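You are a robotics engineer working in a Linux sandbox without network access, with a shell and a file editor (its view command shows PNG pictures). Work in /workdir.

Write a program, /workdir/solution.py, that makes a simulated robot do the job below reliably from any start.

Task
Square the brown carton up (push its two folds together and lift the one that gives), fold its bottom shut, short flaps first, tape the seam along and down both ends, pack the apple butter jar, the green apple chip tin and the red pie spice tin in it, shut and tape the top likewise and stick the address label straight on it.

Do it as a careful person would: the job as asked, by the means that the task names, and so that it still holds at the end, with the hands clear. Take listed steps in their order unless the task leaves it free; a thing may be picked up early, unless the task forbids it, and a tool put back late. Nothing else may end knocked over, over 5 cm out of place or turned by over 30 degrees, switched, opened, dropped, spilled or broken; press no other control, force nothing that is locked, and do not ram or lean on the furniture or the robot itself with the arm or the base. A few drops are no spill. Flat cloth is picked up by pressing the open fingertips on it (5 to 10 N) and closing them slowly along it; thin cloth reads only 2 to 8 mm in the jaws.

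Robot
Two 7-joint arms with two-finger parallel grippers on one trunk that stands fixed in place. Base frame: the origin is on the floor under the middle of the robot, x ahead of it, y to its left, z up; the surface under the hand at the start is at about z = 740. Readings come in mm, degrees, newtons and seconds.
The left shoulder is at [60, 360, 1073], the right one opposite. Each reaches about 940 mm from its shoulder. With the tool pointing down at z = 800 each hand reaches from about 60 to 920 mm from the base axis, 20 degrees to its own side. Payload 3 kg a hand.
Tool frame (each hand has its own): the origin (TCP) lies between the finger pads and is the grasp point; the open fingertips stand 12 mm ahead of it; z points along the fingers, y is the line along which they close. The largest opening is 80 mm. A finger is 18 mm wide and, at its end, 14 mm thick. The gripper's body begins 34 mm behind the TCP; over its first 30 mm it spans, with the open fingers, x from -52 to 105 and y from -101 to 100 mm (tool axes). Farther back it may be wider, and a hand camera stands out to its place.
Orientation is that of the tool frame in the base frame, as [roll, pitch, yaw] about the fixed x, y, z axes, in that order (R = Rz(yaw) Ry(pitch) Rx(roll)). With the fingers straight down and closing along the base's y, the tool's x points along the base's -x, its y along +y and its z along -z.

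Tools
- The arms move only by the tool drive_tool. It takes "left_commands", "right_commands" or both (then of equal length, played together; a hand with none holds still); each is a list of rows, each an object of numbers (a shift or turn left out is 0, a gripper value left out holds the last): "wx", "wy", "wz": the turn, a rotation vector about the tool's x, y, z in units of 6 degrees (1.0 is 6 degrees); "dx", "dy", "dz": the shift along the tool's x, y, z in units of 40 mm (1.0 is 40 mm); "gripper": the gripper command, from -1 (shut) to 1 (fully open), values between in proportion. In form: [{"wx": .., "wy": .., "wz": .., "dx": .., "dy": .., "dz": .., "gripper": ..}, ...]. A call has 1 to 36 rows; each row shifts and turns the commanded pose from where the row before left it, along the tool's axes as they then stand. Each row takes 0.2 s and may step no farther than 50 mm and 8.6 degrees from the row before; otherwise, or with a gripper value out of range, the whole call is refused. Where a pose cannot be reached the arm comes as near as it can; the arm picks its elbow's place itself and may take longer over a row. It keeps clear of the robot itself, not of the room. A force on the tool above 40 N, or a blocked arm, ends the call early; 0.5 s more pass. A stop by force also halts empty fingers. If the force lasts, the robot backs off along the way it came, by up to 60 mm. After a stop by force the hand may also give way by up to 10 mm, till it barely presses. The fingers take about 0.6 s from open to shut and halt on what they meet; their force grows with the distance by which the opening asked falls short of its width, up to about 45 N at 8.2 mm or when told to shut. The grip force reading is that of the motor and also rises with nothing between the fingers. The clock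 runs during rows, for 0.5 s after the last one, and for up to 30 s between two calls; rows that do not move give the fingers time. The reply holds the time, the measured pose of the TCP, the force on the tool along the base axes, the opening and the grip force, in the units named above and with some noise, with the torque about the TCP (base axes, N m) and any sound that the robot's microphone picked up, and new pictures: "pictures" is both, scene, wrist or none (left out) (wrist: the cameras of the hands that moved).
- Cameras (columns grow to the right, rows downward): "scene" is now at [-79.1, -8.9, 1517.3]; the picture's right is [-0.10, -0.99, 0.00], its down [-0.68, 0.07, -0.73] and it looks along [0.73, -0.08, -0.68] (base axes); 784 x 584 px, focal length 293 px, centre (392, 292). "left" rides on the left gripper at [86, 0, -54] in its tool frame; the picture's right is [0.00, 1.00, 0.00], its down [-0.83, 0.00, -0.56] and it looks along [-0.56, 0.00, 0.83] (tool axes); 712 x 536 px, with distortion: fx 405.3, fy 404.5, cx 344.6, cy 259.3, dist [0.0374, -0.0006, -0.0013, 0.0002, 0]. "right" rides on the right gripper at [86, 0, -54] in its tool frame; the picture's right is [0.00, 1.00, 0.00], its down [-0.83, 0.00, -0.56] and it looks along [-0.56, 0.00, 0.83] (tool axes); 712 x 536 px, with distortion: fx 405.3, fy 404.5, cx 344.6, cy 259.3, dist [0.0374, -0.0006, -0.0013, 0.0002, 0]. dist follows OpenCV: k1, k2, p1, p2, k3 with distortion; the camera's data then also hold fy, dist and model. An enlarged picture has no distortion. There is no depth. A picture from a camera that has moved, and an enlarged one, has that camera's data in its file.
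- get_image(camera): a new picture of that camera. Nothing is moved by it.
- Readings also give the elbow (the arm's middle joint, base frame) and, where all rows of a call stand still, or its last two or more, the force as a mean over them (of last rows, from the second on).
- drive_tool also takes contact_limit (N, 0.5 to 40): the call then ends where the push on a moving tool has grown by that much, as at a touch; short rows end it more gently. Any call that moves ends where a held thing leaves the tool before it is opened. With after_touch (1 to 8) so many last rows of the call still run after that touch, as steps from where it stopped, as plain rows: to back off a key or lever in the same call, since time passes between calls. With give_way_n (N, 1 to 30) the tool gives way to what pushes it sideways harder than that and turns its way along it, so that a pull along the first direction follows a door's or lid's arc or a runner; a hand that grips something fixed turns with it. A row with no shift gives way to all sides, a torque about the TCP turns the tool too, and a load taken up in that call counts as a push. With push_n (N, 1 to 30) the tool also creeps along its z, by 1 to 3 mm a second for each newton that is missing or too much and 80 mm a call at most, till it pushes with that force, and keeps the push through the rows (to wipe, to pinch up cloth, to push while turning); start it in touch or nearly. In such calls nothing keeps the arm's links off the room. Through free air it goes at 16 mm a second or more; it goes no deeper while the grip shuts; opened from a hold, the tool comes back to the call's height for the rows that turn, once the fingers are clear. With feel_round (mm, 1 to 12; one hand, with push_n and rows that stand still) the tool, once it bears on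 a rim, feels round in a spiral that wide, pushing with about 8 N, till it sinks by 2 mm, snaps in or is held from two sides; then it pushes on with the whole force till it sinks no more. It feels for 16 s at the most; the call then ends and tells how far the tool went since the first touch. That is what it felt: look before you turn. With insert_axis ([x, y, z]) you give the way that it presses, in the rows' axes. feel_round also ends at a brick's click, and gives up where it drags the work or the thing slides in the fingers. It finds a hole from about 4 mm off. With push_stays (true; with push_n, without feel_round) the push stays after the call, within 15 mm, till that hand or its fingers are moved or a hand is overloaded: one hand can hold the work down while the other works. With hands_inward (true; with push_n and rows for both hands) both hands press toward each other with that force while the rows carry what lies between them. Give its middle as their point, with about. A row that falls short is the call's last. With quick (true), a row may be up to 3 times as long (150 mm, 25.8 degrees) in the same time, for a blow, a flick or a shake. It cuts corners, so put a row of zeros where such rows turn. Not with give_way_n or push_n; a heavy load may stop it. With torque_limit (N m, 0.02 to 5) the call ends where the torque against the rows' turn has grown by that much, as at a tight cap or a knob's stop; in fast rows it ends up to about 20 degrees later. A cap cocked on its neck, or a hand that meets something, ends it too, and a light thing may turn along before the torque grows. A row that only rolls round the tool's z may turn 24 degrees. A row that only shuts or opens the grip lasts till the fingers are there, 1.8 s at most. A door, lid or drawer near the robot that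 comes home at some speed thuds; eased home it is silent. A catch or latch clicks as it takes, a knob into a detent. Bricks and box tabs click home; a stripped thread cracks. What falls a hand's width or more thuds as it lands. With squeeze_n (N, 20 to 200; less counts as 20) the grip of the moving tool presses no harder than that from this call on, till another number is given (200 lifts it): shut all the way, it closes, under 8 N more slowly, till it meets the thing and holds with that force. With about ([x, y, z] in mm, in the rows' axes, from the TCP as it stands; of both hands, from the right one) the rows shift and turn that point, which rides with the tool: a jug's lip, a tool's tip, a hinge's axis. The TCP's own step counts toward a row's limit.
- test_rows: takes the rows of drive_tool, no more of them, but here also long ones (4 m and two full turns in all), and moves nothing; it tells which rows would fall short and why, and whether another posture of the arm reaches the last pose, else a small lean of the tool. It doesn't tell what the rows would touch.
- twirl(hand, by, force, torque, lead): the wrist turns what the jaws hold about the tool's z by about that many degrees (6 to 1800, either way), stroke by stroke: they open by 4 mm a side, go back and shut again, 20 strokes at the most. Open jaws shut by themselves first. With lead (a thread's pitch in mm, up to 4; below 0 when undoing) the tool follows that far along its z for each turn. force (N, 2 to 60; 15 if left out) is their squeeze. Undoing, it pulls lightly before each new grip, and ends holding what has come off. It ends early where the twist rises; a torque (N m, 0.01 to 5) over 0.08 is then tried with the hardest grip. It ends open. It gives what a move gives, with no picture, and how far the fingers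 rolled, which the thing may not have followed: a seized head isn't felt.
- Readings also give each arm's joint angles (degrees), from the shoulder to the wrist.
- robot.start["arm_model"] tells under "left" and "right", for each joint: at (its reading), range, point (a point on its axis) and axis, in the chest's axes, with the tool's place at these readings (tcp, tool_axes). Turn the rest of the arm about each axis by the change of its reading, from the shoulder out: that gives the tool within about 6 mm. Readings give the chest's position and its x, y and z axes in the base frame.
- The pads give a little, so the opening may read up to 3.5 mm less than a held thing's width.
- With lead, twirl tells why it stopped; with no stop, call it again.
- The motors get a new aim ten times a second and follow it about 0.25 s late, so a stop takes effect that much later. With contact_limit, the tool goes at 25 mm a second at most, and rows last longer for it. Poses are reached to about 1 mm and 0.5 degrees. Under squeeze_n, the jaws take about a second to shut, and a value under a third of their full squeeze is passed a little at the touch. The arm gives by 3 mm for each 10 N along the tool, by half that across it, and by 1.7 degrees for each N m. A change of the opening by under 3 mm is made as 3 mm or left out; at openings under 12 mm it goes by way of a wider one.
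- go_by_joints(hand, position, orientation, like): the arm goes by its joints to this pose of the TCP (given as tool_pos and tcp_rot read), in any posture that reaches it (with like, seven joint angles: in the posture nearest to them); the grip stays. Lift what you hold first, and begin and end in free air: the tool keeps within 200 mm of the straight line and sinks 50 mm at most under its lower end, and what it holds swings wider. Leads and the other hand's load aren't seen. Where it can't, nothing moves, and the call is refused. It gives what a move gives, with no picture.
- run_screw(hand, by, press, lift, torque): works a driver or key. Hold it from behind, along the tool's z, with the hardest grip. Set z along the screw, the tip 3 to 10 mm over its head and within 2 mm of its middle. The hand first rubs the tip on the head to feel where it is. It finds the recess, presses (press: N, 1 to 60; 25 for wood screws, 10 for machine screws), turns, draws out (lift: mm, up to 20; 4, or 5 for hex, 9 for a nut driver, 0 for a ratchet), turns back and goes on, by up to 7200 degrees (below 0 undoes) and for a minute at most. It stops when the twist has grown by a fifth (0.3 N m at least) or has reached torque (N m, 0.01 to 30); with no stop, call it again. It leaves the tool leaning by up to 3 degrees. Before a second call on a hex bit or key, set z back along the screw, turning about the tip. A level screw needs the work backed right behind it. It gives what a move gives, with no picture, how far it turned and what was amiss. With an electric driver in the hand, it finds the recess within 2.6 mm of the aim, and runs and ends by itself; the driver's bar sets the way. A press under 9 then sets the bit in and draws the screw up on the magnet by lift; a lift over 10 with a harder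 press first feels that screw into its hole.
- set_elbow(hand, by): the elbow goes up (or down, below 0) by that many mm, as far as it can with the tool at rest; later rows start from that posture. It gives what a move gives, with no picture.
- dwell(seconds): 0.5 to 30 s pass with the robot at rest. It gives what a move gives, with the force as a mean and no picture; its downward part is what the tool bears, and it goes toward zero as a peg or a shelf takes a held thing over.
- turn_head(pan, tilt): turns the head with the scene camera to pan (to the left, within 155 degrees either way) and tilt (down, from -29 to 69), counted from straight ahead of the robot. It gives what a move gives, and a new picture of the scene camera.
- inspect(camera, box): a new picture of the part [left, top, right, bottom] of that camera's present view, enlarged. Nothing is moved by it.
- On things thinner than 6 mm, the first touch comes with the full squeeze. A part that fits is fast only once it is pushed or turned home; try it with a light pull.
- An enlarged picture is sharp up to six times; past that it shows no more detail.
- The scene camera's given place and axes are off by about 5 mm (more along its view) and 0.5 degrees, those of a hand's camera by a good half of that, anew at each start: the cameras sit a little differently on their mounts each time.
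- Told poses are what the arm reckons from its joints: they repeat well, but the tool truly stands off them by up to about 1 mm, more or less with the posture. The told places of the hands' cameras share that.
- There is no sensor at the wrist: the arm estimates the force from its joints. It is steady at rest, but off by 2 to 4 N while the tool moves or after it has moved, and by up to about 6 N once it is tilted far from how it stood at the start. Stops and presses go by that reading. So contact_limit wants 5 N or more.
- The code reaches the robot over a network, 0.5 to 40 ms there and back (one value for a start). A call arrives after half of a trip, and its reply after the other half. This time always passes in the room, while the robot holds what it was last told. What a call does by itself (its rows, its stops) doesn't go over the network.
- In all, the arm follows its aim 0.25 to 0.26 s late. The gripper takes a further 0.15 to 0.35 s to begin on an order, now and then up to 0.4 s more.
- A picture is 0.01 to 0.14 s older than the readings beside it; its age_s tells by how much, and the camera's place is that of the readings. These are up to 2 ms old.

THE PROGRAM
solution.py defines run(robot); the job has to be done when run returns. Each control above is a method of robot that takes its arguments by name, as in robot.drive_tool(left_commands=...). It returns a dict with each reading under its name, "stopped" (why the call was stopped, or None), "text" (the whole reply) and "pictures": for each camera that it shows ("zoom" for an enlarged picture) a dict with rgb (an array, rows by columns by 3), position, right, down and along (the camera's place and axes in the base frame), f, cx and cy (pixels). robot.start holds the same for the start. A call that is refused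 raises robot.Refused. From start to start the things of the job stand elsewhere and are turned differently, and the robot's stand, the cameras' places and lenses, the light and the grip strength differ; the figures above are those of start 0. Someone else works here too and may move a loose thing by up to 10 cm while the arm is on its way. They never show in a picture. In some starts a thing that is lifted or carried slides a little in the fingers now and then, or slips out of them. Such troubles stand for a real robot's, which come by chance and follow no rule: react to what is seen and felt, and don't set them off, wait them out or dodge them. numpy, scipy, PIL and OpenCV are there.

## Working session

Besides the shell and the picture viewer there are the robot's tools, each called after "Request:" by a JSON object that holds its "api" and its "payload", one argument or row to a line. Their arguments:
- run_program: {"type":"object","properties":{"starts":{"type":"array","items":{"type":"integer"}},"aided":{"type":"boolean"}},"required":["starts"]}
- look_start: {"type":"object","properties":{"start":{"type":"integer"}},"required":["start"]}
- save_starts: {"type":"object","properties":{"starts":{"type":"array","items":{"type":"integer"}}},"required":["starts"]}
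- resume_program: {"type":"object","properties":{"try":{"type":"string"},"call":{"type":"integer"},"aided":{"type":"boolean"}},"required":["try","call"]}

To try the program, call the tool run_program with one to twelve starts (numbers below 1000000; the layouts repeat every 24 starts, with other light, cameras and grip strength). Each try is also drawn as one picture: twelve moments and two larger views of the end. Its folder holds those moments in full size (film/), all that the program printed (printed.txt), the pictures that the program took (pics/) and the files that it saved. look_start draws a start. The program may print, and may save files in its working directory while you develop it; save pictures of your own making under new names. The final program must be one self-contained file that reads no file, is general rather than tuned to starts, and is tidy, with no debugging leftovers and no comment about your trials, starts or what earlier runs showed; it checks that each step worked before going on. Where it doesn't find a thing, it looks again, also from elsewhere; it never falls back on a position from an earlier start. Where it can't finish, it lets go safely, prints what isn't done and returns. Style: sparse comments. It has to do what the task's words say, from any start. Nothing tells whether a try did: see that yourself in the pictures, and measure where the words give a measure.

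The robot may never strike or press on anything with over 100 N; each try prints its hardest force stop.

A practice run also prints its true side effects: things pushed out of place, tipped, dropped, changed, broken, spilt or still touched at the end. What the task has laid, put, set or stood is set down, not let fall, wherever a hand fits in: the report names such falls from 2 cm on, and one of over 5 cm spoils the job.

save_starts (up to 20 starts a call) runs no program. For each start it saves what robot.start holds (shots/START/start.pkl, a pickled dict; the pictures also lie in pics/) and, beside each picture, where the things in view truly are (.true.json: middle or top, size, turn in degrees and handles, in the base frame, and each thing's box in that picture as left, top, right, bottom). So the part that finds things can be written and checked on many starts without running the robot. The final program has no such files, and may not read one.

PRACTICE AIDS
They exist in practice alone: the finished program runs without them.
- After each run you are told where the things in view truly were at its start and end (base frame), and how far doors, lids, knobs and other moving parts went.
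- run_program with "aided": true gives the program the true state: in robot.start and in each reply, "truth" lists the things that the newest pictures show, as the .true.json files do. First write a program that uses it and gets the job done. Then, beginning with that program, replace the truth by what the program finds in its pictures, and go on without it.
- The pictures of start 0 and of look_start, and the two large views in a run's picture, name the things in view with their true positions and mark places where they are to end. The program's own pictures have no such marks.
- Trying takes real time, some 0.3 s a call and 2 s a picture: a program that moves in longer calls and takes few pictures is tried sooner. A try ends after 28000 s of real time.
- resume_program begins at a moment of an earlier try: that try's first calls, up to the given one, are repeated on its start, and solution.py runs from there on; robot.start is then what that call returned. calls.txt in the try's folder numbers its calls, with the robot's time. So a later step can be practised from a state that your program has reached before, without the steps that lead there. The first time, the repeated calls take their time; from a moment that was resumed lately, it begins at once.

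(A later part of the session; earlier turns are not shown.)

Request:
{"api": "run_program", "payload": {
  "starts": [120,122,123,124,125,127,128,129,130,131,133,135],
  "aided": true
}}

```text
start 120: the program ran to its end; ended at 294 s after 153 calls; force stops 0; side effects: none; picture: runs/102_start120/film.png
truly, at the start (base frame, mm): brown carton middle [646.0, -33.0, 742.0], turned -85.0 degrees; apple butter jar middle [726.0, 272.0, 773.0], turned 1.0 degrees; brown carton inside top [601.0, -38.0, 813.0], turned -85.0 degrees; green apple chip tin middle [732.0, 158.0, 775.0], turned -71.0 degrees; red pie spice tin middle [810.0, 46.0, 767.0], turned 113.0 degrees; address label middle [626.0, -371.0, 815.0], turned -71.0 degrees; label feeder middle [650.0, -362.0, 777.0], turned -71.0 degrees; brown carton back bottom flap middle [573.0, -181.0, 751.0], turned to 0.0 degrees (shut 90.0, open 0.0); brown carton back wall middle [659.0, -173.0, 751.0], turned to 178.0 degrees (shut 90.0, open 0.0); brown carton back top flap middle [745.0, -164.0, 751.0], turned to 0.0 degrees (shut 90.0, open 0.0); brown carton front bottom flap middle [560.0, -42.0, 742.0], turned to 0.0 degrees (shut 90.0, open 0.0); brown carton left bottom flap middle [561.0, -11.0, 748.0], turned to 0.0 degrees (shut 90.0, open 0.0); brown carton left wall middle [643.0, -3.0, 748.0], turned to 2.0 degrees (shut 90.0, open 0.0); brown carton front top flap middle [731.0, -25.0, 742.0], turned to 0.0 degrees (shut 90.0, open 0.0); brown carton left top flap middle [725.0, 5.0, 748.0], turned to 0.0 degrees (shut 90.0, open 0.0); red tape gun middle [732.0, -526.0, 769.0], turned -7.0 degrees
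truly, at the end (base frame, mm): brown carton middle [602.0, -62.0, 861.0], turned 1.0 degrees; apple butter jar middle [757.0, 376.0, 773.0], turned 4.0 degrees; brown carton inside top [601.0, 10.0, 906.0], turned 1.0 degrees; green apple chip tin middle [556.0, 375.0, 775.0], turned -101.0 degrees; red pie spice tin middle [659.0, 374.0, 767.0], turned 83.0 degrees; address label middle [626.0, -371.0, 815.0], turned -71.0 degrees; label feeder middle [650.0, -362.0, 777.0], turned -71.0 degrees; brown carton back bottom flap middle [607.0, 82.0, 948.0], turned to -0.2 degrees (shut 90.0, open 0.0); brown carton front bottom flap middle [602.0, -62.0, 948.0], turned to 0.0 degrees (shut 90.0, open 0.0); brown carton back wall middle [607.0, 81.0, 861.0], turned to 93.2 degrees (shut 90.0, open 0.0)
truly, parts that move: brown carton back bottom flap turns from 90 (shut) to 0 (open) degrees: 0 at the start, -10.7 to 0 on the way, -0.2 at the end; brown carton back wall turns from 90 (shut) to 0 (open) degrees: 178 at the start, 45 to 178 on the way, 93.2 at the end; brown carton back top flap turns from 90 (shut) to 0 (open) degrees: 0 at the start, 0 to 0 on the way, -0 at the end; brown carton front bottom flap turns from 90 (shut) to 0 (open) degrees: 0 at the start, 0 to 0 on the way, 0 at the end; brown carton left bottom flap turns from 90 (shut) to 0 (open) degrees: 0 at the start, 0 to 0 on the way, -0 at the end; brown carton left wall turns from 90 (shut) to 0 (open) degrees: 2 at the start, 2 to 135 on the way, 86.8 at the end; brown carton front top flap turns from 90 (shut) to 0 (open) degrees: 0 at the start, 0 to 1.4 on the way, 1.4 at the end; brown carton left top flap turns from 90 (shut) to 0 (open) degrees: 0 at the start, 0 to 0 on the way, -0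 at the end
done to stand, call 107
Trying again: the carton is not seen standing
  sighted [ 747.8 -177.6  172.    21.8   -2. ] box [605.1  16.9   4. ]
drop 2.0 LOST the tape gun has fallen where the hand cannot get at it

start 122: the program ran to its end; ended at 274 s after 137 calls; force stops 0; side effects: none; picture: runs/102_start122/film.png
truly, at the start (base frame, mm): brown carton middle [658.0, 50.0, 742.0], turned -65.0 degrees; apple butter jar middle [588.0, 221.0, 773.0], turned -140.0 degrees; brown carton inside top [618.0, 32.0, 813.0], turned -65.0 degrees; green apple chip tin middle [638.0, 328.0, 775.0], turned 119.0 degrees; red pie spice tin middle [732.0, 236.0, 767.0], turned 157.0 degrees; address label middle [673.0, -275.0, 815.0], turned -77.0 degrees; brown carton back bottom flap middle [638.0, -113.0, 751.0], turned to 0.0 degrees (shut 90.0, open 0.0); label feeder middle [698.0, -269.0, 777.0], turned -77.0 degrees; brown carton back wall middle [716.0, -77.0, 751.0], turned to 178.0 degrees (shut 90.0, open 0.0); brown carton front bottom flap middle [580.0, 15.0, 742.0], turned to 0.0 degrees (shut 90.0, open 0.0); brown carton left bottom flap middle [571.0, 44.0, 748.0], turned to 0.0 degrees (shut 90.0, open 0.0); brown carton left wall middle [646.0, 78.0, 748.0], turned to 2.0 degrees (shut 90.0, open 0.0); brown carton back top flap middle [795.0, -41.0, 751.0], turned to 0.0 degrees (shut 90.0, open 0.0); brown carton left top flap middle [721.0, 112.0, 748.0], turned to 0.0 degrees (shut 90.0, open 0.0); red tape gun middle [783.0, -416.0, 769.0], turned -2.0 degrees; brown carton front top flap middle [737.0, 86.0, 742.0], turned to 0.0 degrees (shut 90.0, open 0.0)
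truly, at the end (base frame, mm): brown carton middle [608.0, 21.0, 861.0], turned 16.0 degrees; apple butter jar middle [657.0, 442.0, 773.0], turned -140.0 degrees; brown carton inside top [588.0, 90.0, 906.0], turned 16.0 degrees; green apple chip tin middle [559.0, 443.0, 775.0], turned 120.0 degrees; red pie spice tin middle [558.0, 541.0, 767.0], turned 96.0 degrees; address label middle [673.0, -275.0, 815.0], turned -77.0 degrees; brown carton left bottom flap middle [496.0, 65.0, 944.0], turned to -0.0 degrees (shut 90.0, open 0.0); brown carton front bottom flap middle [608.0, 22.0, 948.0], turned to 0.5 degrees (shut 90.0, open 0.0); brown carton back bottom flap middle [581.0, 163.0, 948.0], turned to -0.7 degrees (shut 90.0, open 0.0); brown carton left wall middle [496.0, 65.0, 861.0], turned to 85.0 degrees (shut 90.0, open 0.0); brown carton right bottom flap middle [692.0, 119.0, 944.0], turned to 0.0 degrees (shut 90.0, open 0.0); brown carton back wall middle [581.0, 162.0, 861.0], turned to 95.0 degrees (shut 90.0, open 0.0); brown carton right wall middle [692.0, 119.0, 861.0], turned to 85.0 degrees (shut 90.0, open 0.0); brown carton left top flap middle [496.0, 65.0, 779.0], turned to 0.0 degrees (shut 90.0, open 0.0); label feeder middle [698.0, -269.0, 777.0], turned -77.0 degrees; red tape gun middle [584.0, -152.0, 769.0], turned -127.0 degrees
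truly, parts that move: brown carton back bottom flap turns from 90 (shut) to 0 (open) degrees: 0 at the start, -13.7 to 0 on the way, -0.7 at the end; brown carton back wall turns from 90 (shut) to 0 (open) degrees: 178 at the start, 45 to 178 on the way, 95 at the end; brown carton front bottom flap turns from 90 (shut) to 0 (open) degrees: 0 at the start, 0 to 0.5 on the way, 0.5 at the end; brown carton left bottom flap turns from 90 (shut) to 0 (open) degrees: 0 at the start, 0 to 0 on the way, -0 at the end; brown carton left wall turns from 90 (shut) to 0 (open) degrees: 2 at the start, 2 to 135 on the way, 85 at the end; brown carton back top flap turns from 90 (shut) to 0 (open) degrees: 0 at the start, 0 to 1 on the way, 1 at the end; brown carton left top flap turns from 90 (shut) to 0 (open) degrees: 0 at the start, 0 to 0 on the way, 0 at the end; brown carton front top flap turns from 90 (shut) to 0 (open) degrees: 0 at the start, 0 to 1.3 on the way, 1.2 at the end
done to stand, call 101
Trying again: the carton is not seen standing
drop 1.7 LOST the carton is not seen standing

start 123: the program ran to its end; ended at 286 s after 158 calls; force stops 0; side effects: none; picture: runs/102_start123/film.png
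truly, at the start (base frame, mm): brown carton middle [680.0, 110.0, 742.0], turned -90.0 degrees; apple butter jar middle [656.0, 328.0, 773.0], turned -22.0 degrees; brown carton inside top [635.0, 110.0, 813.0], turned -90.0 degrees; green apple chip tin middle [789.0, 412.0, 775.0], turned -95.0 degrees; red pie spice tin middle [800.0, 318.0, 767.0], turned -48.0 degrees; address label middle [600.0, -240.0, 815.0], turned -90.0 degrees; label feeder middle [626.0, -240.0, 777.0], turned -90.0 degrees; brown carton back wall middle [680.0, -30.0, 751.0], turned to 178.0 degrees (shut 90.0, open 0.0); brown carton back top flap middle [766.0, -30.0, 751.0], turned to 0.0 degrees (shut 90.0, open 0.0); brown carton right bottom flap middle [598.0, -60.0, 744.0], turned to -0.0 degrees (shut 90.0, open 0.0); brown carton back bottom flap middle [594.0, -30.0, 751.0], turned to 0.0 degrees (shut 90.0, open 0.0); red tape gun middle [729.0, -376.0, 769.0], turned 10.0 degrees; brown carton left bottom flap middle [598.0, 140.0, 748.0], turned to 0.0 degrees (shut 90.0, open 0.0); brown carton front top flap middle [766.0, 110.0, 742.0], turned to 0.0 degrees (shut 90.0, open 0.0); brown carton front bottom flap middle [594.0, 110.0, 742.0], turned to 0.0 degrees (shut 90.0, open 0.0); brown carton left wall middle [680.0, 140.0, 748.0], turned to 2.0 degrees (shut 90.0, open 0.0)
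truly, at the end (base frame, mm): brown carton middle [603.0, -61.0, 861.0], turned 1.0 degrees; apple butter jar middle [659.0, 460.0, 773.0], turned -22.0 degrees; brown carton inside top [602.0, 10.0, 906.0], turned 1.0 degrees; green apple chip tin middle [556.0, 459.0, 775.0], turned -65.0 degrees; red pie spice tin middle [557.0, 559.0, 767.0], turned -109.0 degrees; address label middle [600.0, -240.0, 815.0], turned -90.0 degrees; red tape gun middle [638.0, -453.0, 767.0], turned 46.0 degrees; label feeder middle [626.0, -240.0, 777.0], turned -90.0 degrees; brown carton back bottom flap middle [608.0, 82.0, 948.0], turned to -0.1 degrees (shut 90.0, open 0.0); brown carton front bottom flap middle [603.0, -61.0, 948.0], turned to 0.0 degrees (shut 90.0, open 0.0); brown carton back wall middle [608.0, 82.0, 861.0], turned to 93.1 degrees (shut 90.0, open 0.0)
truly, parts that move: brown carton back wall turns from 90 (shut) to 0 (open) degrees: 178 at the start, 45 to 178 on the way, 93.1 at the end; brown carton back top flap turns from 90 (shut) to 0 (open) degrees: 0 at the start, 0 to 0 on the way, 0 at the end; brown carton right bottom flap turns from 90 (shut) to 0 (open) degrees: -0 at the start, -0 to -0 on the way, 0 at the end; brown carton back bottom flap turns from 90 (shut) to 0 (open) degrees: 0 at the start, -13 to 0 on the way, -0.1 at the end; brown carton left bottom flap turns from 90 (shut) to 0 (open) degrees: 0 at the start, 0 to 0 on the way, -0 at the end; brown carton front top flap turns from 90 (shut) to 0 (open) degrees: 0 at the start, 0 to 1.2 on the way, 1.2 at the end; brown carton front bottom flap turns from 90 (shut) to 0 (open) degrees: 0 at the start, 0 to 0 on the way, 0 at the end; brown carton left wall turns from 90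 (shut) to 0 (open) degrees: 2 at the start, 2 to 135 on the way, 86.9 at the end
done to stand, call 101
Trying again: it is not clear how the tape gun lies
drop 0.6 LOST it is not clear how the tape gun lies

start 124: the program ran to its end; ended at 303 s after 154 calls; force stops 0; side effects: none; picture: runs/102_start124/film.png
truly, at the start (base frame, mm): brown carton middle [699.0, -10.0, 742.0], turned -98.0 degrees; apple butter jar middle [664.0, 163.0, 773.0], turned 157.0 degrees; brown carton inside top [655.0, -3.0, 813.0], turned -98.0 degrees; green apple chip tin middle [726.0, 317.0, 775.0], turned 114.0 degrees; red pie spice tin middle [747.0, 179.0, 767.0], turned -142.0 degrees; address label middle [646.0, -312.0, 815.0], turned -94.0 degrees; label feeder middle [672.0, -314.0, 777.0], turned -94.0 degrees; brown carton right bottom flap middle [594.0, -167.0, 744.0], turned to -0.0 degrees (shut 90.0, open 0.0); brown carton back bottom flap middle [594.0, -136.0, 751.0], turned to 0.0 degrees (shut 90.0, open 0.0); brown carton back wall middle [680.0, -148.0, 751.0], turned to 178.0 degrees (shut 90.0, open 0.0); brown carton left bottom flap middle [622.0, 32.0, 748.0], turned to 0.0 degrees (shut 90.0, open 0.0); brown carton back top flap middle [765.0, -160.0, 751.0], turned to 0.0 degrees (shut 90.0, open 0.0); brown carton left wall middle [703.0, 20.0, 748.0], turned to 2.0 degrees (shut 90.0, open 0.0); brown carton front bottom flap middle [614.0, 2.0, 742.0], turned to 0.0 degrees (shut 90.0, open 0.0); brown carton left top flap middle [785.0, 9.0, 748.0], turned to 0.0 degrees (shut 90.0, open 0.0)
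truly, at the end (base frame, mm): brown carton middle [689.0, 13.0, 861.0], turned 40.0 degrees; apple butter jar middle [706.0, 392.0, 773.0], turned 157.0 degrees; brown carton inside top [643.0, 68.0, 906.0], turned 40.0 degrees; green apple chip tin middle [605.0, 391.0, 775.0], turned 114.0 degrees; red pie spice tin middle [607.0, 489.0, 767.0], turned 131.0 degrees; address label middle [646.0, -312.0, 815.0], turned -94.0 degrees; brown carton left bottom flap middle [570.0, 7.0, 944.0], turned to 0.0 degrees (shut 90.0, open 0.0); brown carton back bottom flap middle [609.0, 132.0, 948.0], turned to -0.2 degrees (shut 90.0, open 0.0); brown carton front bottom flap middle [688.0, 13.0, 948.0], turned to 0.2 degrees (shut 90.0, open 0.0); brown carton left wall middle [570.0, 7.0, 861.0], turned to 83.6 degrees (shut 90.0, open 0.0); brown carton right bottom flap middle [727.0, 137.0, 944.0], turned to -0.0 degrees (shut 90.0, open 0.0); brown carton back wall middle [609.0, 132.0, 861.0], turned to 96.4 degrees (shut 90.0, open 0.0); label feeder middle [672.0, -314.0, 777.0], turned -94.0 degrees; brown carton left top flap middle [570.0, 7.0, 779.0], turned to -0.0 degrees (shut 90.0, open 0.0); brown carton right wall middle [727.0, 138.0, 861.0], turned to 83.6 degrees (shut 90.0, open 0.0); brown carton back top flap middle [609.0, 132.0, 775.0], turned to 0.3 degrees (shut 90.0, open 0.0)
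truly, parts that move: brown carton right bottom flap turns from 90 (shut) to 0 (open) degrees: -0 at the start, -0 to -0 on the way, -0 at the end; brown carton back bottom flap turns from 90 (shut) to 0 (open) degrees: 0 at the start, -15.2 to 0 on the way, -0.2 at the end; brown carton back wall turns from 90 (shut) to 0 (open) degrees: 178 at the start, 45 to 178 on the way, 96.4 at the end; brown carton left bottom flap turns from 90 (shut) to 0 (open) degrees: 0 at the start, 0 to 0 on the way, 0 at the end; brown carton back top flap turns from 90 (shut) to 0 (open) degrees: 0 at the start, 0 to 0.3 on the way, 0.3 at the end; brown carton left wall turns from 90 (shut) to 0 (open) degrees: 2 at the start, 2 to 135 on the way, 83.6 at the end; brown carton front bottom flap turns from 90 (shut) to 0 (open) degrees: 0 at the start, 0 to 0.2 on the way, 0.2 at the end; brown carton left top flap turns from 90 (shut) to 0 (open) degrees: 0 at the start, 0 to 0 on the way, -0 at the end
Trying again: the red pie spice tin is not where it was
done to stand, call 115
Trying again: the carton is not seen standing
drop 2.9 LOST the carton is not seen standing

start 125: the program ran to its end; ended at 464 s after 262 calls; force stops 0; side effects: none; picture: runs/102_start125/film.png
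truly, at the start (base frame, mm): apple butter jar middle [683.0, 303.0, 773.0], turned 45.0 degrees; brown carton inside top [772.0, 41.0, 813.0], turned 172.0 degrees; green apple chip tin middle [787.0, 392.0, 775.0], turned -169.0 degrees; red pie spice tin middle [829.0, 176.0, 767.0], turned 45.0 degrees; address label middle [600.0, -240.0, 815.0], turned -90.0 degrees; label feeder middle [626.0, -240.0, 777.0], turned -90.0 degrees; brown carton back top flap middle [616.0, -70.0, 751.0], turned to 0.0 degrees (shut 90.0, open 0.0); brown carton right top flap middle [586.0, -62.0, 744.0], turned to -0.0 degrees (shut 90.0, open 0.0); brown carton back wall middle [627.0, 16.0, 751.0], turned to 178.0 degrees (shut 90.0, open 0.0); brown carton right wall middle [597.0, 20.0, 744.0], turned to 2.0 degrees (shut 90.0, open 0.0); brown carton front top flap middle [754.0, -89.0, 742.0], turned to 0.0 degrees (shut 90.0, open 0.0); brown carton back bottom flap middle [639.0, 101.0, 751.0], turned to 0.0 degrees (shut 90.0, open 0.0); brown carton right bottom flap middle [608.0, 101.0, 744.0], turned to -0.0 degrees (shut 90.0, open 0.0); brown carton left top flap middle [785.0, -89.0, 748.0], turned to 0.0 degrees (shut 90.0, open 0.0); brown carton left wall middle [796.0, -7.0, 748.0], turned to 2.0 degrees (shut 90.0, open 0.0); red tape gun middle [729.0, -376.0, 769.0], turned 10.0 degrees
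truly, at the end (base frame, mm): brown carton middle [647.0, -4.0, 861.0], turned 27.0 degrees; apple butter jar middle [659.0, 458.0, 773.0], turned 47.0 degrees; brown carton inside top [615.0, 60.0, 906.0], turned 27.0 degrees; green apple chip tin middle [557.0, 459.0, 775.0], turned -168.0 degrees; red pie spice tin middle [560.0, 556.0, 767.0], turned 0.0 degrees; address label middle [600.0, -240.0, 815.0], turned -90.0 degrees; brown carton right bottom flap middle [710.0, 109.0, 944.0], turned to -0.0 degrees (shut 90.0, open 0.0); brown carton front bottom flap middle [647.0, -4.0, 948.0], turned to 0.1 degrees (shut 90.0, open 0.0); brown carton back bottom flap middle [592.0, 129.0, 948.0], turned to -0.3 degrees (shut 90.0, open 0.0); brown carton right wall middle [710.0, 109.0, 861.0], turned to 85.4 degrees (shut 90.0, open 0.0); brown carton left bottom flap middle [529.0, 17.0, 944.0], turned to 0.0 degrees (shut 90.0, open 0.0); brown carton back wall middle [592.0, 129.0, 861.0], turned to 94.6 degrees (shut 90.0, open 0.0); brown carton left wall middle [529.0, 17.0, 861.0], turned to 85.4 degrees (shut 90.0, open 0.0); red tape gun middle [740.0, -21.0, 827.0], turned -134.0 degrees; brown carton right top flap middle [710.0, 109.0, 779.0], turned to -0.0 degrees (shut 90.0, open 0.0); brown carton front top flap middle [647.0, -3.0, 775.0], turned to 1.1 degrees (shut 90.0, open 0.0)
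truly, parts that move: brown carton back top flap turns from 90 (shut) to 0 (open) degrees: 0 at the start, 0 to 0.1 on the way, 0.1 at the end; brown carton right top flap turns from 90 (shut) to 0 (open) degrees: -0 at the start, -0 to -0 on the way, -0 at the end; brown carton back wall turns from 90 (shut) to 0 (open) degrees: 178 at the start, 45 to 178 on the way, 94.6 at the end; brown carton right wall turns from 90 (shut) to 0 (open) degrees: 2 at the start, 2 to 90.3 on the way, 85.4 at the end; brown carton front top flap turns from 90 (shut) to 0 (open) degrees: 0 at the start, 0 to 1.4 on the way, 1.1 at the end; brown carton back bottom flap turns from 90 (shut) to 0 (open) degrees: 0 at the start, -11.8 to 0.2 on the way, -0.3 at the end; brown carton right bottom flap turns from 90 (shut) to 0 (open) degrees: -0 at the start, -0 to -0 on the way, -0 at the end; brown carton left top flap turns from 90 (shut) to 0 (open) degrees: 0 at the start, 0 to 0 on the way, 0 at the end
Trying again: the green apple chip tin is not where it was
Trying again: the flat carton does not follow the fingers
done to stand, call 146
Trying again: stopped in row 6 (right hand): the held thing left the tool; the commanded pose is now the measured one
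drop 0.6 recovered [-58.8 -37.2   7.4]
Trying again: a pose was out of reach
drop 2.9 LOST a pose was out of reach

start 127: the program ran to its end; ended at 275 s after 143 calls; force stops 0; side effects: none; picture: runs/102_start127/film.png
truly, at the start (base frame, mm): brown carton middle [697.0, 163.0, 742.0], turned -79.0 degrees; apple butter jar middle [721.0, 322.0, 773.0], turned -121.0 degrees; brown carton inside top [653.0, 155.0, 813.0], turned -79.0 degrees; green apple chip tin middle [851.0, 395.0, 775.0], turned -155.0 degrees; red pie spice tin middle [554.0, 312.0, 767.0], turned -173.0 degrees; address label middle [579.0, -167.0, 815.0], turned -86.0 degrees; label feeder middle [605.0, -166.0, 777.0], turned -86.0 degrees; brown carton right bottom flap middle [647.0, -19.0, 744.0], turned to -0.0 degrees (shut 90.0, open 0.0); brown carton right wall middle [729.0, -4.0, 744.0], turned to 2.0 degrees (shut 90.0, open 0.0); brown carton back bottom flap middle [638.0, 10.0, 751.0], turned to 0.0 degrees (shut 90.0, open 0.0); brown carton left bottom flap middle [611.0, 178.0, 748.0], turned to 0.0 degrees (shut 90.0, open 0.0); brown carton back wall middle [723.0, 26.0, 751.0], turned to 178.0 degrees (shut 90.0, open 0.0); red tape gun middle [786.0, -341.0, 769.0], turned -1.0 degrees; brown carton front bottom flap middle [612.0, 148.0, 742.0], turned to 0.0 degrees (shut 90.0, open 0.0); brown carton right top flap middle [810.0, 11.0, 744.0], turned to -0.0 degrees (shut 90.0, open 0.0); brown carton left wall middle [692.0, 193.0, 748.0], turned to 2.0 degrees (shut 90.0, open 0.0)
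truly, at the end (base frame, mm): brown carton middle [604.0, -40.0, 861.0], turned 1.0 degrees; apple butter jar middle [655.0, 540.0, 773.0], turned -121.0 degrees; brown carton inside top [602.0, 32.0, 906.0], turned 1.0 degrees; green apple chip tin middle [555.0, 539.0, 775.0], turned -155.0 degrees; red pie spice tin middle [555.0, 637.0, 767.0], turned 127.0 degrees; address label middle [579.0, -167.0, 815.0], turned -86.0 degrees; brown carton left bottom flap middle [504.0, 30.0, 944.0], turned to -0.0 degrees (shut 90.0, open 0.0); brown carton front bottom flap middle [604.0, -40.0, 948.0], turned to 0.1 degrees (shut 90.0, open 0.0); brown carton back bottom flap middle [608.0, 104.0, 948.0], turned to -0.9 degrees (shut 90.0, open 0.0); brown carton left wall middle [504.0, 30.0, 861.0], turned to 86.7 degrees (shut 90.0, open 0.0); brown carton right bottom flap middle [708.0, 34.0, 944.0], turned to 0.0 degrees (shut 90.0, open 0.0); brown carton back wall middle [608.0, 104.0, 861.0], turned to 93.3 degrees (shut 90.0, open 0.0); brown carton right wall middle [708.0, 34.0, 861.0], turned to 86.7 degrees (shut 90.0, open 0.0); brown carton left top flap middle [504.0, 30.0, 779.0], turned to -0.0 degrees (shut 90.0, open 0.0); brown carton front top flap middle [604.0, -39.0, 775.0], turned to 1.3 degrees (shut 90.0, open 0.0); brown carton back top flap middle [608.0, 104.0, 775.0], turned to 0.1 degrees (shut 90.0, open 0.0)
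truly, parts that move: brown carton right bottom flap turns from 90 (shut) to 0 (open) degrees: -0 at the start, -0 to -0 on the way, 0 at the end; brown carton right wall turns from 90 (shut) to 0 (open) degrees: 2 at the start, 2 to 92.3 on the way, 86.7 at the end; brown carton back bottom flap turns from 90 (shut) to 0 (open) degrees: 0 at the start, -13.3 to 0.1 on the way, -0.9 at the end; brown carton left bottom flap turns from 90 (shut) to 0 (open) degrees: 0 at the start, 0 to 0 on the way, -0 at the end; brown carton back wall turns from 90 (shut) to 0 (open) degrees: 178 at the start, 45 to 178 on the way, 93.3 at the end; brown carton front bottom flap turns from 90 (shut) to 0 (open) degrees: 0 at the start, 0 to 0.1 on the way, 0.1 at the end; brown carton right top flap turns from 90 (shut) to 0 (open) degrees: -0 at the start, -0 to -0 on the way, 0 at the end; brown carton left wall turns from 90 (shut) to 0 (open) degrees: 2 at the start, 2 to 135 on the way, 86.7 at the end
done to stand, call 101
Trying again: the carton is not seen standing
drop 2.3 LOST the carton is not seen standing

start 128: the program ran to its end; ended at 282 s after 144 calls; force stops 0; side effects: none; picture: runs/102_start128/film.png
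truly, at the start (base frame, mm): brown carton middle [676.0, 35.0, 742.0], turned -95.0 degrees; apple butter jar middle [713.0, 202.0, 773.0], turned -156.0 degrees; brown carton inside top [631.0, 38.0, 813.0], turned -95.0 degrees; green apple chip tin middle [920.0, 117.0, 775.0], turned 140.0 degrees; red pie spice tin middle [721.0, 314.0, 767.0], turned 102.0 degrees; address label middle [704.0, -290.0, 815.0], turned -91.0 degrees; brown carton back bottom flap middle [578.0, -97.0, 751.0], turned to 0.0 degrees (shut 90.0, open 0.0); brown carton back wall middle [664.0, -105.0, 751.0], turned to 178.0 degrees (shut 90.0, open 0.0); brown carton front bottom flap middle [590.0, 42.0, 742.0], turned to 0.0 degrees (shut 90.0, open 0.0); brown carton left bottom flap middle [596.0, 72.0, 748.0], turned to 0.0 degrees (shut 90.0, open 0.0); brown carton back top flap middle [750.0, -112.0, 751.0], turned to 0.0 degrees (shut 90.0, open 0.0); label feeder middle [730.0, -290.0, 777.0], turned -91.0 degrees; brown carton left wall middle [678.0, 65.0, 748.0], turned to 2.0 degrees (shut 90.0, open 0.0); brown carton front top flap middle [762.0, 27.0, 742.0], turned to 0.0 degrees (shut 90.0, open 0.0); brown carton left top flap middle [760.0, 57.0, 748.0], turned to 0.0 degrees (shut 90.0, open 0.0)
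truly, at the end (base frame, mm): brown carton middle [649.0, -10.0, 861.0], turned 17.0 degrees; apple butter jar middle [805.0, 411.0, 773.0], turned -156.0 degrees; brown carton inside top [628.0, 58.0, 906.0], turned 17.0 degrees; green apple chip tin middle [603.0, 412.0, 775.0], turned 110.0 degrees; red pie spice tin middle [706.0, 410.0, 767.0], turned 177.0 degrees; address label middle [704.0, -290.0, 815.0], turned -91.0 degrees; brown carton left bottom flap middle [537.0, 31.0, 944.0], turned to -0.0 degrees (shut 90.0, open 0.0); brown carton front bottom flap middle [649.0, -10.0, 948.0], turned to 0.8 degrees (shut 90.0, open 0.0); brown carton back bottom flap middle [621.0, 131.0, 948.0], turned to -0.1 degrees (shut 90.0, open 0.0); brown carton left wall middle [537.0, 31.0, 861.0], turned to 84.2 degrees (shut 90.0, open 0.0); brown carton right bottom flap middle [733.0, 89.0, 944.0], turned to 0.0 degrees (shut 90.0, open 0.0); brown carton back wall middle [621.0, 131.0, 861.0], turned to 95.8 degrees (shut 90.0, open 0.0); brown carton left top flap middle [537.0, 31.0, 779.0], turned to -0.0 degrees (shut 90.0, open 0.0); brown carton right wall middle [732.0, 89.0, 861.0], turned to 84.2 degrees (shut 90.0, open 0.0); brown carton front top flap middle [649.0, -10.0, 775.0], turned to 1.1 degrees (shut 90.0, open 0.0); label feeder middle [730.0, -290.0, 777.0], turned -91.0 degrees
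truly, parts that move: brown carton back bottom flap turns from 90 (shut) to 0 (open) degrees: 0 at the start, -14.6 to 0 on the way, -0.1 at the end; brown carton back wall turns from 90 (shut) to 0 (open) degrees: 178 at the start, 45 to 178 on the way, 95.8 at the end; brown carton front bottom flap turns from 90 (shut) to 0 (open) degrees: 0 at the start, 0 to 0.8 on the way, 0.8 at the end; brown carton left bottom flap turns from 90 (shut) to 0 (open) degrees: 0 at the start, 0 to 0 on the way, -0 at the end; brown carton back top flap turns from 90 (shut) to 0 (open) degrees: 0 at the start, 0 to 0.6 on the way, 0.6 at the end; brown carton left wall turns from 90 (shut) to 0 (open) degrees: 2 at the start, 2 to 135 on the way, 84.2 at the end; brown carton front top flap turns from 90 (shut) to 0 (open) degrees: 0 at the start, 0 to 1.4 on the way, 1.1 at the end; brown carton left top flap turns from 90 (shut) to 0 (open) degrees: 0 at the start, 0 to 0 on the way, -0 at the end
done to stand, call 101
Trying again: the carton is not seen standing
drop 2.6 LOST the carton is not seen standing

start 129: the program ran to its end; ended at 331 s after 174 calls; force stops 0; side effects: none; picture: runs/102_start129/film.png
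truly, at the start (base frame, mm): brown carton middle [608.0, 5.0, 742.0], turned -96.0 degrees; apple butter jar middle [306.0, -37.0, 773.0], turned 36.0 degrees; brown carton inside top [564.0, 9.0, 813.0], turned -96.0 degrees; green apple chip tin middle [480.0, 324.0, 775.0], turned -75.0 degrees; red pie spice tin middle [359.0, 152.0, 767.0], turned -9.0 degrees; address label middle [331.0, -328.0, 815.0], turned -113.0 degrees; brown carton back wall middle [594.0, -134.0, 751.0], turned to 178.0 degrees (shut 90.0, open 0.0); brown carton back bottom flap middle [508.0, -126.0, 751.0], turned to 0.0 degrees (shut 90.0, open 0.0); brown carton back top flap middle [680.0, -143.0, 751.0], turned to 0.0 degrees (shut 90.0, open 0.0); brown carton left bottom flap middle [529.0, 43.0, 748.0], turned to 0.0 degrees (shut 90.0, open 0.0); brown carton left wall middle [611.0, 35.0, 748.0], turned to 2.0 degrees (shut 90.0, open 0.0); brown carton front bottom flap middle [522.0, 14.0, 742.0], turned to 0.0 degrees (shut 90.0, open 0.0); label feeder middle [355.0, -338.0, 777.0], turned -113.0 degrees; brown carton left top flap middle [693.0, 26.0, 748.0], turned to 0.0 degrees (shut 90.0, open 0.0); brown carton front top flap middle [694.0, -4.0, 742.0], turned to 0.0 degrees (shut 90.0, open 0.0); leaflet middle [837.0, -36.0, 873.0], turned -95.0 degrees
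truly, at the end (base frame, mm): brown carton middle [566.0, 80.0, 861.0], turned 39.0 degrees; apple butter jar middle [681.0, 381.0, 773.0], turned 35.0 degrees; brown carton inside top [521.0, 136.0, 906.0], turned 39.0 degrees; green apple chip tin middle [478.0, 380.0, 775.0], turned -75.0 degrees; red pie spice tin middle [580.0, 379.0, 767.0], turned 36.0 degrees; address label middle [331.0, -328.0, 815.0], turned -113.0 degrees; brown carton left bottom flap middle [446.0, 76.0, 944.0], turned to 0.0 degrees (shut 90.0, open 0.0); brown carton back bottom flap middle [485.0, 199.0, 948.0], turned to -0.5 degrees (shut 90.0, open 0.0); brown carton front bottom flap middle [566.0, 80.0, 948.0], turned to 0.2 degrees (shut 90.0, open 0.0); label feeder middle [355.0, -338.0, 777.0], turned -113.0 degrees; brown carton left wall middle [446.0, 76.0, 861.0], turned to 85.3 degrees (shut 90.0, open 0.0); brown carton right bottom flap middle [605.0, 203.0, 944.0], turned to -0.0 degrees (shut 90.0, open 0.0); brown carton back wall middle [485.0, 199.0, 861.0], turned to 94.7 degrees (shut 90.0, open 0.0); brown carton left top flap middle [446.0, 76.0, 779.0], turned to -0.0 degrees (shut 90.0, open 0.0); brown carton right wall middle [605.0, 203.0, 861.0], turned to 85.3 degrees (shut 90.0, open 0.0); brown carton back top flap middle [485.0, 198.0, 775.0], turned to 0.5 degrees (shut 90.0, open 0.0)
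truly, parts that move: brown carton back wall turns from 90 (shut) to 0 (open) degrees: 178 at the start, 45 to 178 on the way, 94.7 at the end; brown carton back bottom flap turns from 90 (shut) to 0 (open) degrees: 0 at the start, -14.2 to 0 on the way, -0.5 at the end; brown carton back top flap turns from 90 (shut) to 0 (open) degrees: 0 at the start, 0 to 0.5 on the way, 0.5 at the end; brown carton left bottom flap turns from 90 (shut) to 0 (open) degrees: 0 at the start, 0 to 0 on the way, 0 at the end; brown carton left wall turns from 90 (shut) to 0 (open) degrees: 2 at the start, 2 to 135 on the way, 85.3 at the end; brown carton front bottom flap turns from 90 (shut) to 0 (open) degrees: 0 at the start, 0 to 0.2 on the way, 0.2 at the end; brown carton left top flap turns from 90 (shut) to 0 (open) degrees: 0 at the start, 0 to 0 on the way, -0 at the end; brown carton front top flap turns from 90 (shut) to 0 (open) degrees: 0 at the start, 0 to 0.5 on the way, 0.5 at the end
done to stand, call 102
drop 0.6 recovered [ 4.6 77.7 -3.7]
Trying again: the carton is not seen standing
drop 2.9 LOST the carton is not seen standing

start 130: the program ran to its end; ended at 368 s after 188 calls; force stops 0; side effects: none; picture: runs/102_start130/film.png
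truly, at the start (base frame, mm): brown carton middle [628.0, 76.0, 742.0], turned -72.0 degrees; apple butter jar middle [694.0, 417.0, 773.0], turned -8.0 degrees; brown carton inside top [586.0, 63.0, 813.0], turned -72.0 degrees; green apple chip tin middle [684.0, 279.0, 775.0], turned 80.0 degrees; red pie spice tin middle [550.0, 255.0, 767.0], turned -96.0 degrees; address label middle [689.0, -266.0, 815.0], turned -108.0 degrees; label feeder middle [713.0, -274.0, 777.0], turned -108.0 degrees; brown carton back bottom flap middle [589.0, -83.0, 751.0], turned to 0.0 degrees (shut 90.0, open 0.0); brown carton back wall middle [671.0, -57.0, 751.0], turned to 178.0 degrees (shut 90.0, open 0.0); brown carton back top flap middle [753.0, -30.0, 751.0], turned to 0.0 degrees (shut 90.0, open 0.0); brown carton left wall middle [619.0, 105.0, 748.0], turned to 2.0 degrees (shut 90.0, open 0.0); brown carton left top flap middle [697.0, 130.0, 748.0], turned to 0.0 degrees (shut 90.0, open 0.0); brown carton left bottom flap middle [540.0, 80.0, 748.0], turned to 0.0 degrees (shut 90.0, open 0.0); brown carton front bottom flap middle [546.0, 50.0, 742.0], turned to 0.0 degrees (shut 90.0, open 0.0); brown carton front top flap middle [710.0, 103.0, 742.0], turned to 0.0 degrees (shut 90.0, open 0.0); red tape gun middle [719.0, -474.0, 769.0], turned 21.0 degrees
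truly, at the end (base frame, mm): brown carton middle [614.0, -46.0, 861.0], turned 9.0 degrees; apple butter jar middle [658.0, 441.0, 773.0], turned -8.0 degrees; brown carton inside top [603.0, 25.0, 906.0], turned 9.0 degrees; green apple chip tin middle [558.0, 442.0, 775.0], turned 80.0 degrees; red pie spice tin middle [560.0, 538.0, 767.0], turned -34.0 degrees; address label middle [689.0, -266.0, 815.0], turned -108.0 degrees; brown carton left bottom flap middle [506.0, 10.0, 944.0], turned to -0.0 degrees (shut 90.0, open 0.0); brown carton front bottom flap middle [614.0, -46.0, 948.0], turned to 0.1 degrees (shut 90.0, open 0.0); brown carton back bottom flap middle [601.0, 98.0, 948.0], turned to -1.0 degrees (shut 90.0, open 0.0); brown carton left wall middle [506.0, 10.0, 861.0], turned to 86.3 degrees (shut 90.0, open 0.0); brown carton right bottom flap middle [708.0, 40.0, 944.0], turned to 0.0 degrees (shut 90.0, open 0.0); brown carton back wall middle [601.0, 97.0, 861.0], turned to 93.7 degrees (shut 90.0, open 0.0); brown carton right wall middle [708.0, 41.0, 861.0], turned to 86.3 degrees (shut 90.0, open 0.0); brown carton left top flap middle [506.0, 10.0, 779.0], turned to -0.0 degrees (shut 90.0, open 0.0); brown carton front top flap middle [613.0, -45.0, 775.0], turned to 1.3 degrees (shut 90.0, open 0.0); brown carton back top flap middle [601.0, 97.0, 775.0], turned to 0.1 degrees (shut 90.0, open 0.0)
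truly, parts that move: brown carton back bottom flap turns from 90 (shut) to 0 (open) degrees: 0 at the start, -15.1 to 0.1 on the way, -1 at the end; brown carton back wall turns from 90 (shut) to 0 (open) degrees: 178 at the start, 45 to 178 on the way, 93.7 at the end; brown carton back top flap turns from 90 (shut) to 0 (open) degrees: 0 at the start, 0 to 0.1 on the way, 0.1 at the end; brown carton left wall turns from 90 (shut) to 0 (open) degrees: 2 at the start, 2 to 135 on the way, 86.3 at the end; brown carton left top flap turns from 90 (shut) to 0 (open) degrees: 0 at the start, 0 to 0 on the way, -0 at the end; brown carton left bottom flap turns from 90 (shut) to 0 (open) degrees: 0 at the start, 0 to 0 on the way, -0 at the end; brown carton front bottom flap turns from 90 (shut) to 0 (open) degrees: 0 at the start, 0 to 0.1 on the way, 0.1 at the end; brown carton front top flap turns from 90 (shut) to 0 (open) degrees: 0 at the start, 0 to 1.4 on the way, 1.3 at the end
Trying again: stopped in row 9 (left hand): the held thing left the tool; the commanded pose is now the measured one
done to stand, call 110
drop 1.4 recovered [-83.2  76.7 -20.9]
Trying again: the carton is not seen standing
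drop 2.6 LOST the carton is not seen standing

start 131: the program ran to its end; ended at 273 s after 142 calls; force stops 0; side effects: none; picture: runs/102_start131/film.png
truly, at the start (base frame, mm): brown carton middle [587.0, 50.0, 742.0], turned -84.0 degrees; apple butter jar middle [793.0, 208.0, 773.0], turned 122.0 degrees; brown carton inside top [543.0, 45.0, 813.0], turned -84.0 degrees; green apple chip tin middle [754.0, 305.0, 775.0], turned 105.0 degrees; red pie spice tin middle [669.0, 246.0, 767.0], turned -88.0 degrees; address label middle [593.0, -269.0, 815.0], turned -93.0 degrees; label feeder middle [619.0, -271.0, 777.0], turned -93.0 degrees; brown carton back wall middle [602.0, -89.0, 751.0], turned to 178.0 degrees (shut 90.0, open 0.0); brown carton right bottom flap middle [523.0, -128.0, 744.0], turned to -0.0 degrees (shut 90.0, open 0.0); brown carton back bottom flap middle [516.0, -98.0, 751.0], turned to 0.0 degrees (shut 90.0, open 0.0); brown carton back top flap middle [687.0, -80.0, 751.0], turned to 0.0 degrees (shut 90.0, open 0.0); brown carton left bottom flap middle [502.0, 71.0, 748.0], turned to 0.0 degrees (shut 90.0, open 0.0); brown carton left wall middle [584.0, 80.0, 748.0], turned to 2.0 degrees (shut 90.0, open 0.0); brown carton front bottom flap middle [501.0, 41.0, 742.0], turned to 0.0 degrees (shut 90.0, open 0.0); red tape gun middle [724.0, -464.0, 769.0], turned 13.0 degrees; brown carton front top flap middle [673.0, 59.0, 742.0], turned to 0.0 degrees (shut 90.0, open 0.0)
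truly, at the end (base frame, mm): brown carton middle [605.0, -60.0, 861.0], turned 1.0 degrees; apple butter jar middle [566.0, 532.0, 773.0], turned 123.0 degrees; brown carton inside top [603.0, 12.0, 906.0], turned 1.0 degrees; green apple chip tin middle [505.0, 453.0, 775.0], turned 121.0 degrees; red pie spice tin middle [607.0, 433.0, 767.0], turned -59.0 degrees; address label middle [593.0, -269.0, 815.0], turned -93.0 degrees; brown carton left bottom flap middle [505.0, 10.0, 944.0], turned to -0.0 degrees (shut 90.0, open 0.0); brown carton front bottom flap middle [605.0, -60.0, 948.0], turned to 0.0 degrees (shut 90.0, open 0.0); brown carton back bottom flap middle [609.0, 84.0, 948.0], turned to -0.3 degrees (shut 90.0, open 0.0); brown carton left wall middle [505.0, 10.0, 861.0], turned to 87.0 degrees (shut 90.0, open 0.0); brown carton right bottom flap middle [709.0, 14.0, 944.0], turned to 0.0 degrees (shut 90.0, open 0.0); brown carton back wall middle [609.0, 84.0, 861.0], turned to 93.0 degrees (shut 90.0, open 0.0); label feeder middle [619.0, -271.0, 777.0], turned -93.0 degrees; brown carton right wall middle [709.0, 15.0, 861.0], turned to 87.0 degrees (shut 90.0, open 0.0); brown carton left top flap middle [505.0, 10.0, 779.0], turned to -0.0 degrees (shut 90.0, open 0.0); brown carton front top flap middle [605.0, -59.0, 775.0], turned to 1.3 degrees (shut 90.0, open 0.0)
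truly, parts that move: brown carton back wall turns from 90 (shut) to 0 (open) degrees: 178 at the start, 45 to 178 on the way, 93 at the end; brown carton right bottom flap turns from 90 (shut) to 0 (open) degrees: -0 at the start, -0 to -0 on the way, 0 at the end; brown carton back bottom flap turns from 90 (shut) to 0 (open) degrees: 0 at the start, -10.3 to 0 on the way, -0.3 at the end; brown carton back top flap turns from 90 (shut) to 0 (open) degrees: 0 at the start, 0 to 0 on the way, 0 at the end; brown carton left bottom flap turns from 90 (shut) to 0 (open) degrees: 0 at the start, 0 to 0 on the way, -0 at the end; brown carton left wall turns from 90 (shut) to 0 (open) degrees: 2 at the start, 2 to 135 on the way, 87 at the end; brown carton front bottom flap turns from 90 (shut) to 0 (open) degrees: 0 at the start, 0 to 0 on the way, 0 at the end; brown carton front top flap turns from 90 (shut) to 0 (open) degrees: 0 at the start, 0 to 1.3 on the way, 1.3 at the end
done to stand, call 100
Trying again: the carton is not seen standing
drop 1.4 LOST the carton is not seen standing

start 133: the program ran to its end; ended at 284 s after 149 calls; force stops 0; side effects: none; picture: runs/102_start133/film.png
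truly, at the start (base frame, mm): brown carton middle [658.0, 21.0, 742.0], turned -103.0 degrees; apple butter jar middle [680.0, 214.0, 773.0], turned -89.0 degrees; brown carton inside top [615.0, 31.0, 813.0], turned -103.0 degrees; green apple chip tin middle [592.0, 303.0, 775.0], turned -70.0 degrees; red pie spice tin middle [771.0, 303.0, 767.0], turned -12.0 degrees; address label middle [627.0, -298.0, 815.0], turned -109.0 degrees; brown carton back bottom flap middle [543.0, -97.0, 751.0], turned to 0.0 degrees (shut 90.0, open 0.0); brown carton back wall middle [627.0, -116.0, 751.0], turned to 178.0 degrees (shut 90.0, open 0.0); label feeder middle [652.0, -307.0, 777.0], turned -109.0 degrees; brown carton back top flap middle [711.0, -135.0, 751.0], turned to 0.0 degrees (shut 90.0, open 0.0); brown carton front bottom flap middle [574.0, 40.0, 742.0], turned to 0.0 degrees (shut 90.0, open 0.0); brown carton left bottom flap middle [584.0, 68.0, 748.0], turned to 0.0 degrees (shut 90.0, open 0.0); brown carton left wall middle [665.0, 50.0, 748.0], turned to 2.0 degrees (shut 90.0, open 0.0); brown carton front top flap middle [742.0, 1.0, 742.0], turned to 0.0 degrees (shut 90.0, open 0.0); brown carton left top flap middle [745.0, 31.0, 748.0], turned to 0.0 degrees (shut 90.0, open 0.0)
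truly, at the end (base frame, mm): brown carton middle [603.0, -47.0, 861.0], turned 3.0 degrees; apple butter jar middle [758.0, 410.0, 773.0], turned -88.0 degrees; brown carton inside top [600.0, 24.0, 906.0], turned 3.0 degrees; green apple chip tin middle [556.0, 409.0, 775.0], turned -71.0 degrees; red pie spice tin middle [658.0, 410.0, 767.0], turned 34.0 degrees; address label middle [627.0, -298.0, 815.0], turned -109.0 degrees; brown carton left bottom flap middle [502.0, 20.0, 944.0], turned to -0.0 degrees (shut 90.0, open 0.0); brown carton front bottom flap middle [603.0, -47.0, 948.0], turned to 0.0 degrees (shut 90.0, open 0.0); brown carton back bottom flap middle [605.0, 97.0, 948.0], turned to -0.3 degrees (shut 90.0, open 0.0); brown carton left wall middle [502.0, 20.0, 861.0], turned to 86.2 degrees (shut 90.0, open 0.0); brown carton right bottom flap middle [706.0, 29.0, 944.0], turned to 0.0 degrees (shut 90.0, open 0.0); brown carton back wall middle [605.0, 96.0, 861.0], turned to 93.8 degrees (shut 90.0, open 0.0); label feeder middle [652.0, -307.0, 777.0], turned -109.0 degrees; brown carton right wall middle [706.0, 29.0, 861.0], turned to 86.2 degrees (shut 90.0, open 0.0); brown carton left top flap middle [502.0, 20.0, 779.0], turned to -0.0 degrees (shut 90.0, open 0.0); brown carton front top flap middle [603.0, -47.0, 775.0], turned to 1.1 degrees (shut 90.0, open 0.0)
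truly, parts that move: brown carton back bottom flap turns from 90 (shut) to 0 (open) degrees: 0 at the start, -12.7 to 0 on the way, -0.3 at the end; brown carton back wall turns from 90 (shut) to 0 (open) degrees: 178 at the start, 45 to 178 on the way, 93.8 at the end; brown carton back top flap turns from 90 (shut) to 0 (open) degrees: 0 at the start, 0 to 0.2 on the way, 0.2 at the end; brown carton front bottom flap turns from 90 (shut) to 0 (open) degrees: 0 at the start, 0 to 0 on the way, 0 at the end; brown carton left bottom flap turns from 90 (shut) to 0 (open) degrees: 0 at the start, 0 to 0 on the way, -0 at the end; brown carton left wall turns from 90 (shut) to 0 (open) degrees: 2 at the start, 2 to 135 on the way, 86.2 at the end; brown carton front top flap turns from 90 (shut) to 0 (open) degrees: 0 at the start, 0 to 1.4 on the way, 1.1 at the end; brown carton left top flap turns from 90 (shut) to 0 (open) degrees: 0 at the start, 0 to 0 on the way, -0 at the end
done to stand, call 107
Trying again: the carton is not seen standing
drop 2.3 LOST the carton is not seen standing

start 135: the program ran to its end; ended at 389 s after 207 calls; force stops 0; side effects: none; picture: runs/102_start135/film.png
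truly, at the start (base frame, mm): brown carton middle [666.0, -47.0, 742.0], turned -100.0 degrees; apple butter jar middle [575.0, 115.0, 773.0], turned 104.0 degrees; brown carton inside top [622.0, -39.0, 813.0], turned -100.0 degrees; green apple chip tin middle [836.0, 120.0, 775.0], turned -22.0 degrees; red pie spice tin middle [704.0, 114.0, 767.0], turned -105.0 degrees; address label middle [592.0, -377.0, 815.0], turned -98.0 degrees; brown carton back bottom flap middle [556.0, -169.0, 751.0], turned to 0.0 degrees (shut 90.0, open 0.0); brown carton back wall middle [641.0, -185.0, 751.0], turned to 178.0 degrees (shut 90.0, open 0.0); label feeder middle [618.0, -381.0, 777.0], turned -98.0 degrees; brown carton back top flap middle [726.0, -200.0, 751.0], turned to 0.0 degrees (shut 90.0, open 0.0); brown carton front bottom flap middle [581.0, -32.0, 742.0], turned to 0.0 degrees (shut 90.0, open 0.0); brown carton left bottom flap middle [591.0, -3.0, 748.0], turned to 0.0 degrees (shut 90.0, open 0.0); brown carton left wall middle [672.0, -18.0, 748.0], turned to 2.0 degrees (shut 90.0, open 0.0); brown carton front top flap middle [751.0, -63.0, 742.0], turned to 0.0 degrees (shut 90.0, open 0.0); brown carton left top flap middle [753.0, -32.0, 748.0], turned to 0.0 degrees (shut 90.0, open 0.0)
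truly, at the end (base frame, mm): brown carton middle [659.0, 82.0, 861.0], turned 59.0 degrees; apple butter jar middle [759.0, 376.0, 773.0], turned 104.0 degrees; brown carton inside top [597.0, 119.0, 906.0], turned 59.0 degrees; green apple chip tin middle [557.0, 376.0, 775.0], turned -22.0 degrees; red pie spice tin middle [659.0, 376.0, 767.0], turned -63.0 degrees; address label middle [592.0, -377.0, 815.0], turned -98.0 degrees; brown carton left bottom flap middle [548.0, 39.0, 944.0], turned to 0.0 degrees (shut 90.0, open 0.0); brown carton back bottom flap middle [545.0, 170.0, 948.0], turned to -0.2 degrees (shut 90.0, open 0.0); brown carton front bottom flap middle [659.0, 82.0, 948.0], turned to 0.0 degrees (shut 90.0, open 0.0); brown carton left wall middle [548.0, 39.0, 861.0], turned to 83.5 degrees (shut 90.0, open 0.0); label feeder middle [618.0, -381.0, 777.0], turned -98.0 degrees; brown carton right bottom flap middle [655.0, 213.0, 944.0], turned to -0.0 degrees (shut 90.0, open 0.0); brown carton back wall middle [545.0, 170.0, 861.0], turned to 96.5 degrees (shut 90.0, open 0.0); brown carton left top flap middle [548.0, 39.0, 779.0], turned to -0.0 degrees (shut 90.0, open 0.0); brown carton right wall middle [655.0, 213.0, 861.0], turned to 83.5 degrees (shut 90.0, open 0.0); brown carton back top flap middle [545.0, 169.0, 775.0], turned to 0.2 degrees (shut 90.0, open 0.0)
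truly, parts that move: brown carton back bottom flap turns from 90 (shut) to 0 (open) degrees: 0 at the start, -15.1 to 0 on the way, -0.2 at the end; brown carton back wall turns from 90 (shut) to 0 (open) degrees: 178 at the start, 45 to 178 on the way, 96.5 at the end; brown carton back top flap turns from 90 (shut) to 0 (open) degrees: 0 at the start, 0 to 0.2 on the way, 0.2 at the end; brown carton front bottom flap turns from 90 (shut) to 0 (open) degrees: 0 at the start, 0 to 0 on the way, 0 at the end; brown carton left bottom flap turns from 90 (shut) to 0 (open) degrees: 0 at the start, 0 to 0 on the way, 0 at the end; brown carton left wall turns from 90 (shut) to 0 (open) degrees: 2 at the start, 2 to 135 on the way, 83.5 at the end; brown carton front top flap turns from 90 (shut) to 0 (open) degrees: 0 at the start, 0 to 1.4 on the way, 1.1 at the end; brown carton left top flap turns from 90 (shut) to 0 (open) degrees: 0 at the start, 0 to 0 on the way, -0 at the end
Trying again: the red pie spice tin is not where it was
done to stand, call 115
drop 0.6 recovered [-88.7  48.    2.5]
Trying again: the carton is not seen standing
drop 2.9 LOST the carton is not seen standing
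```

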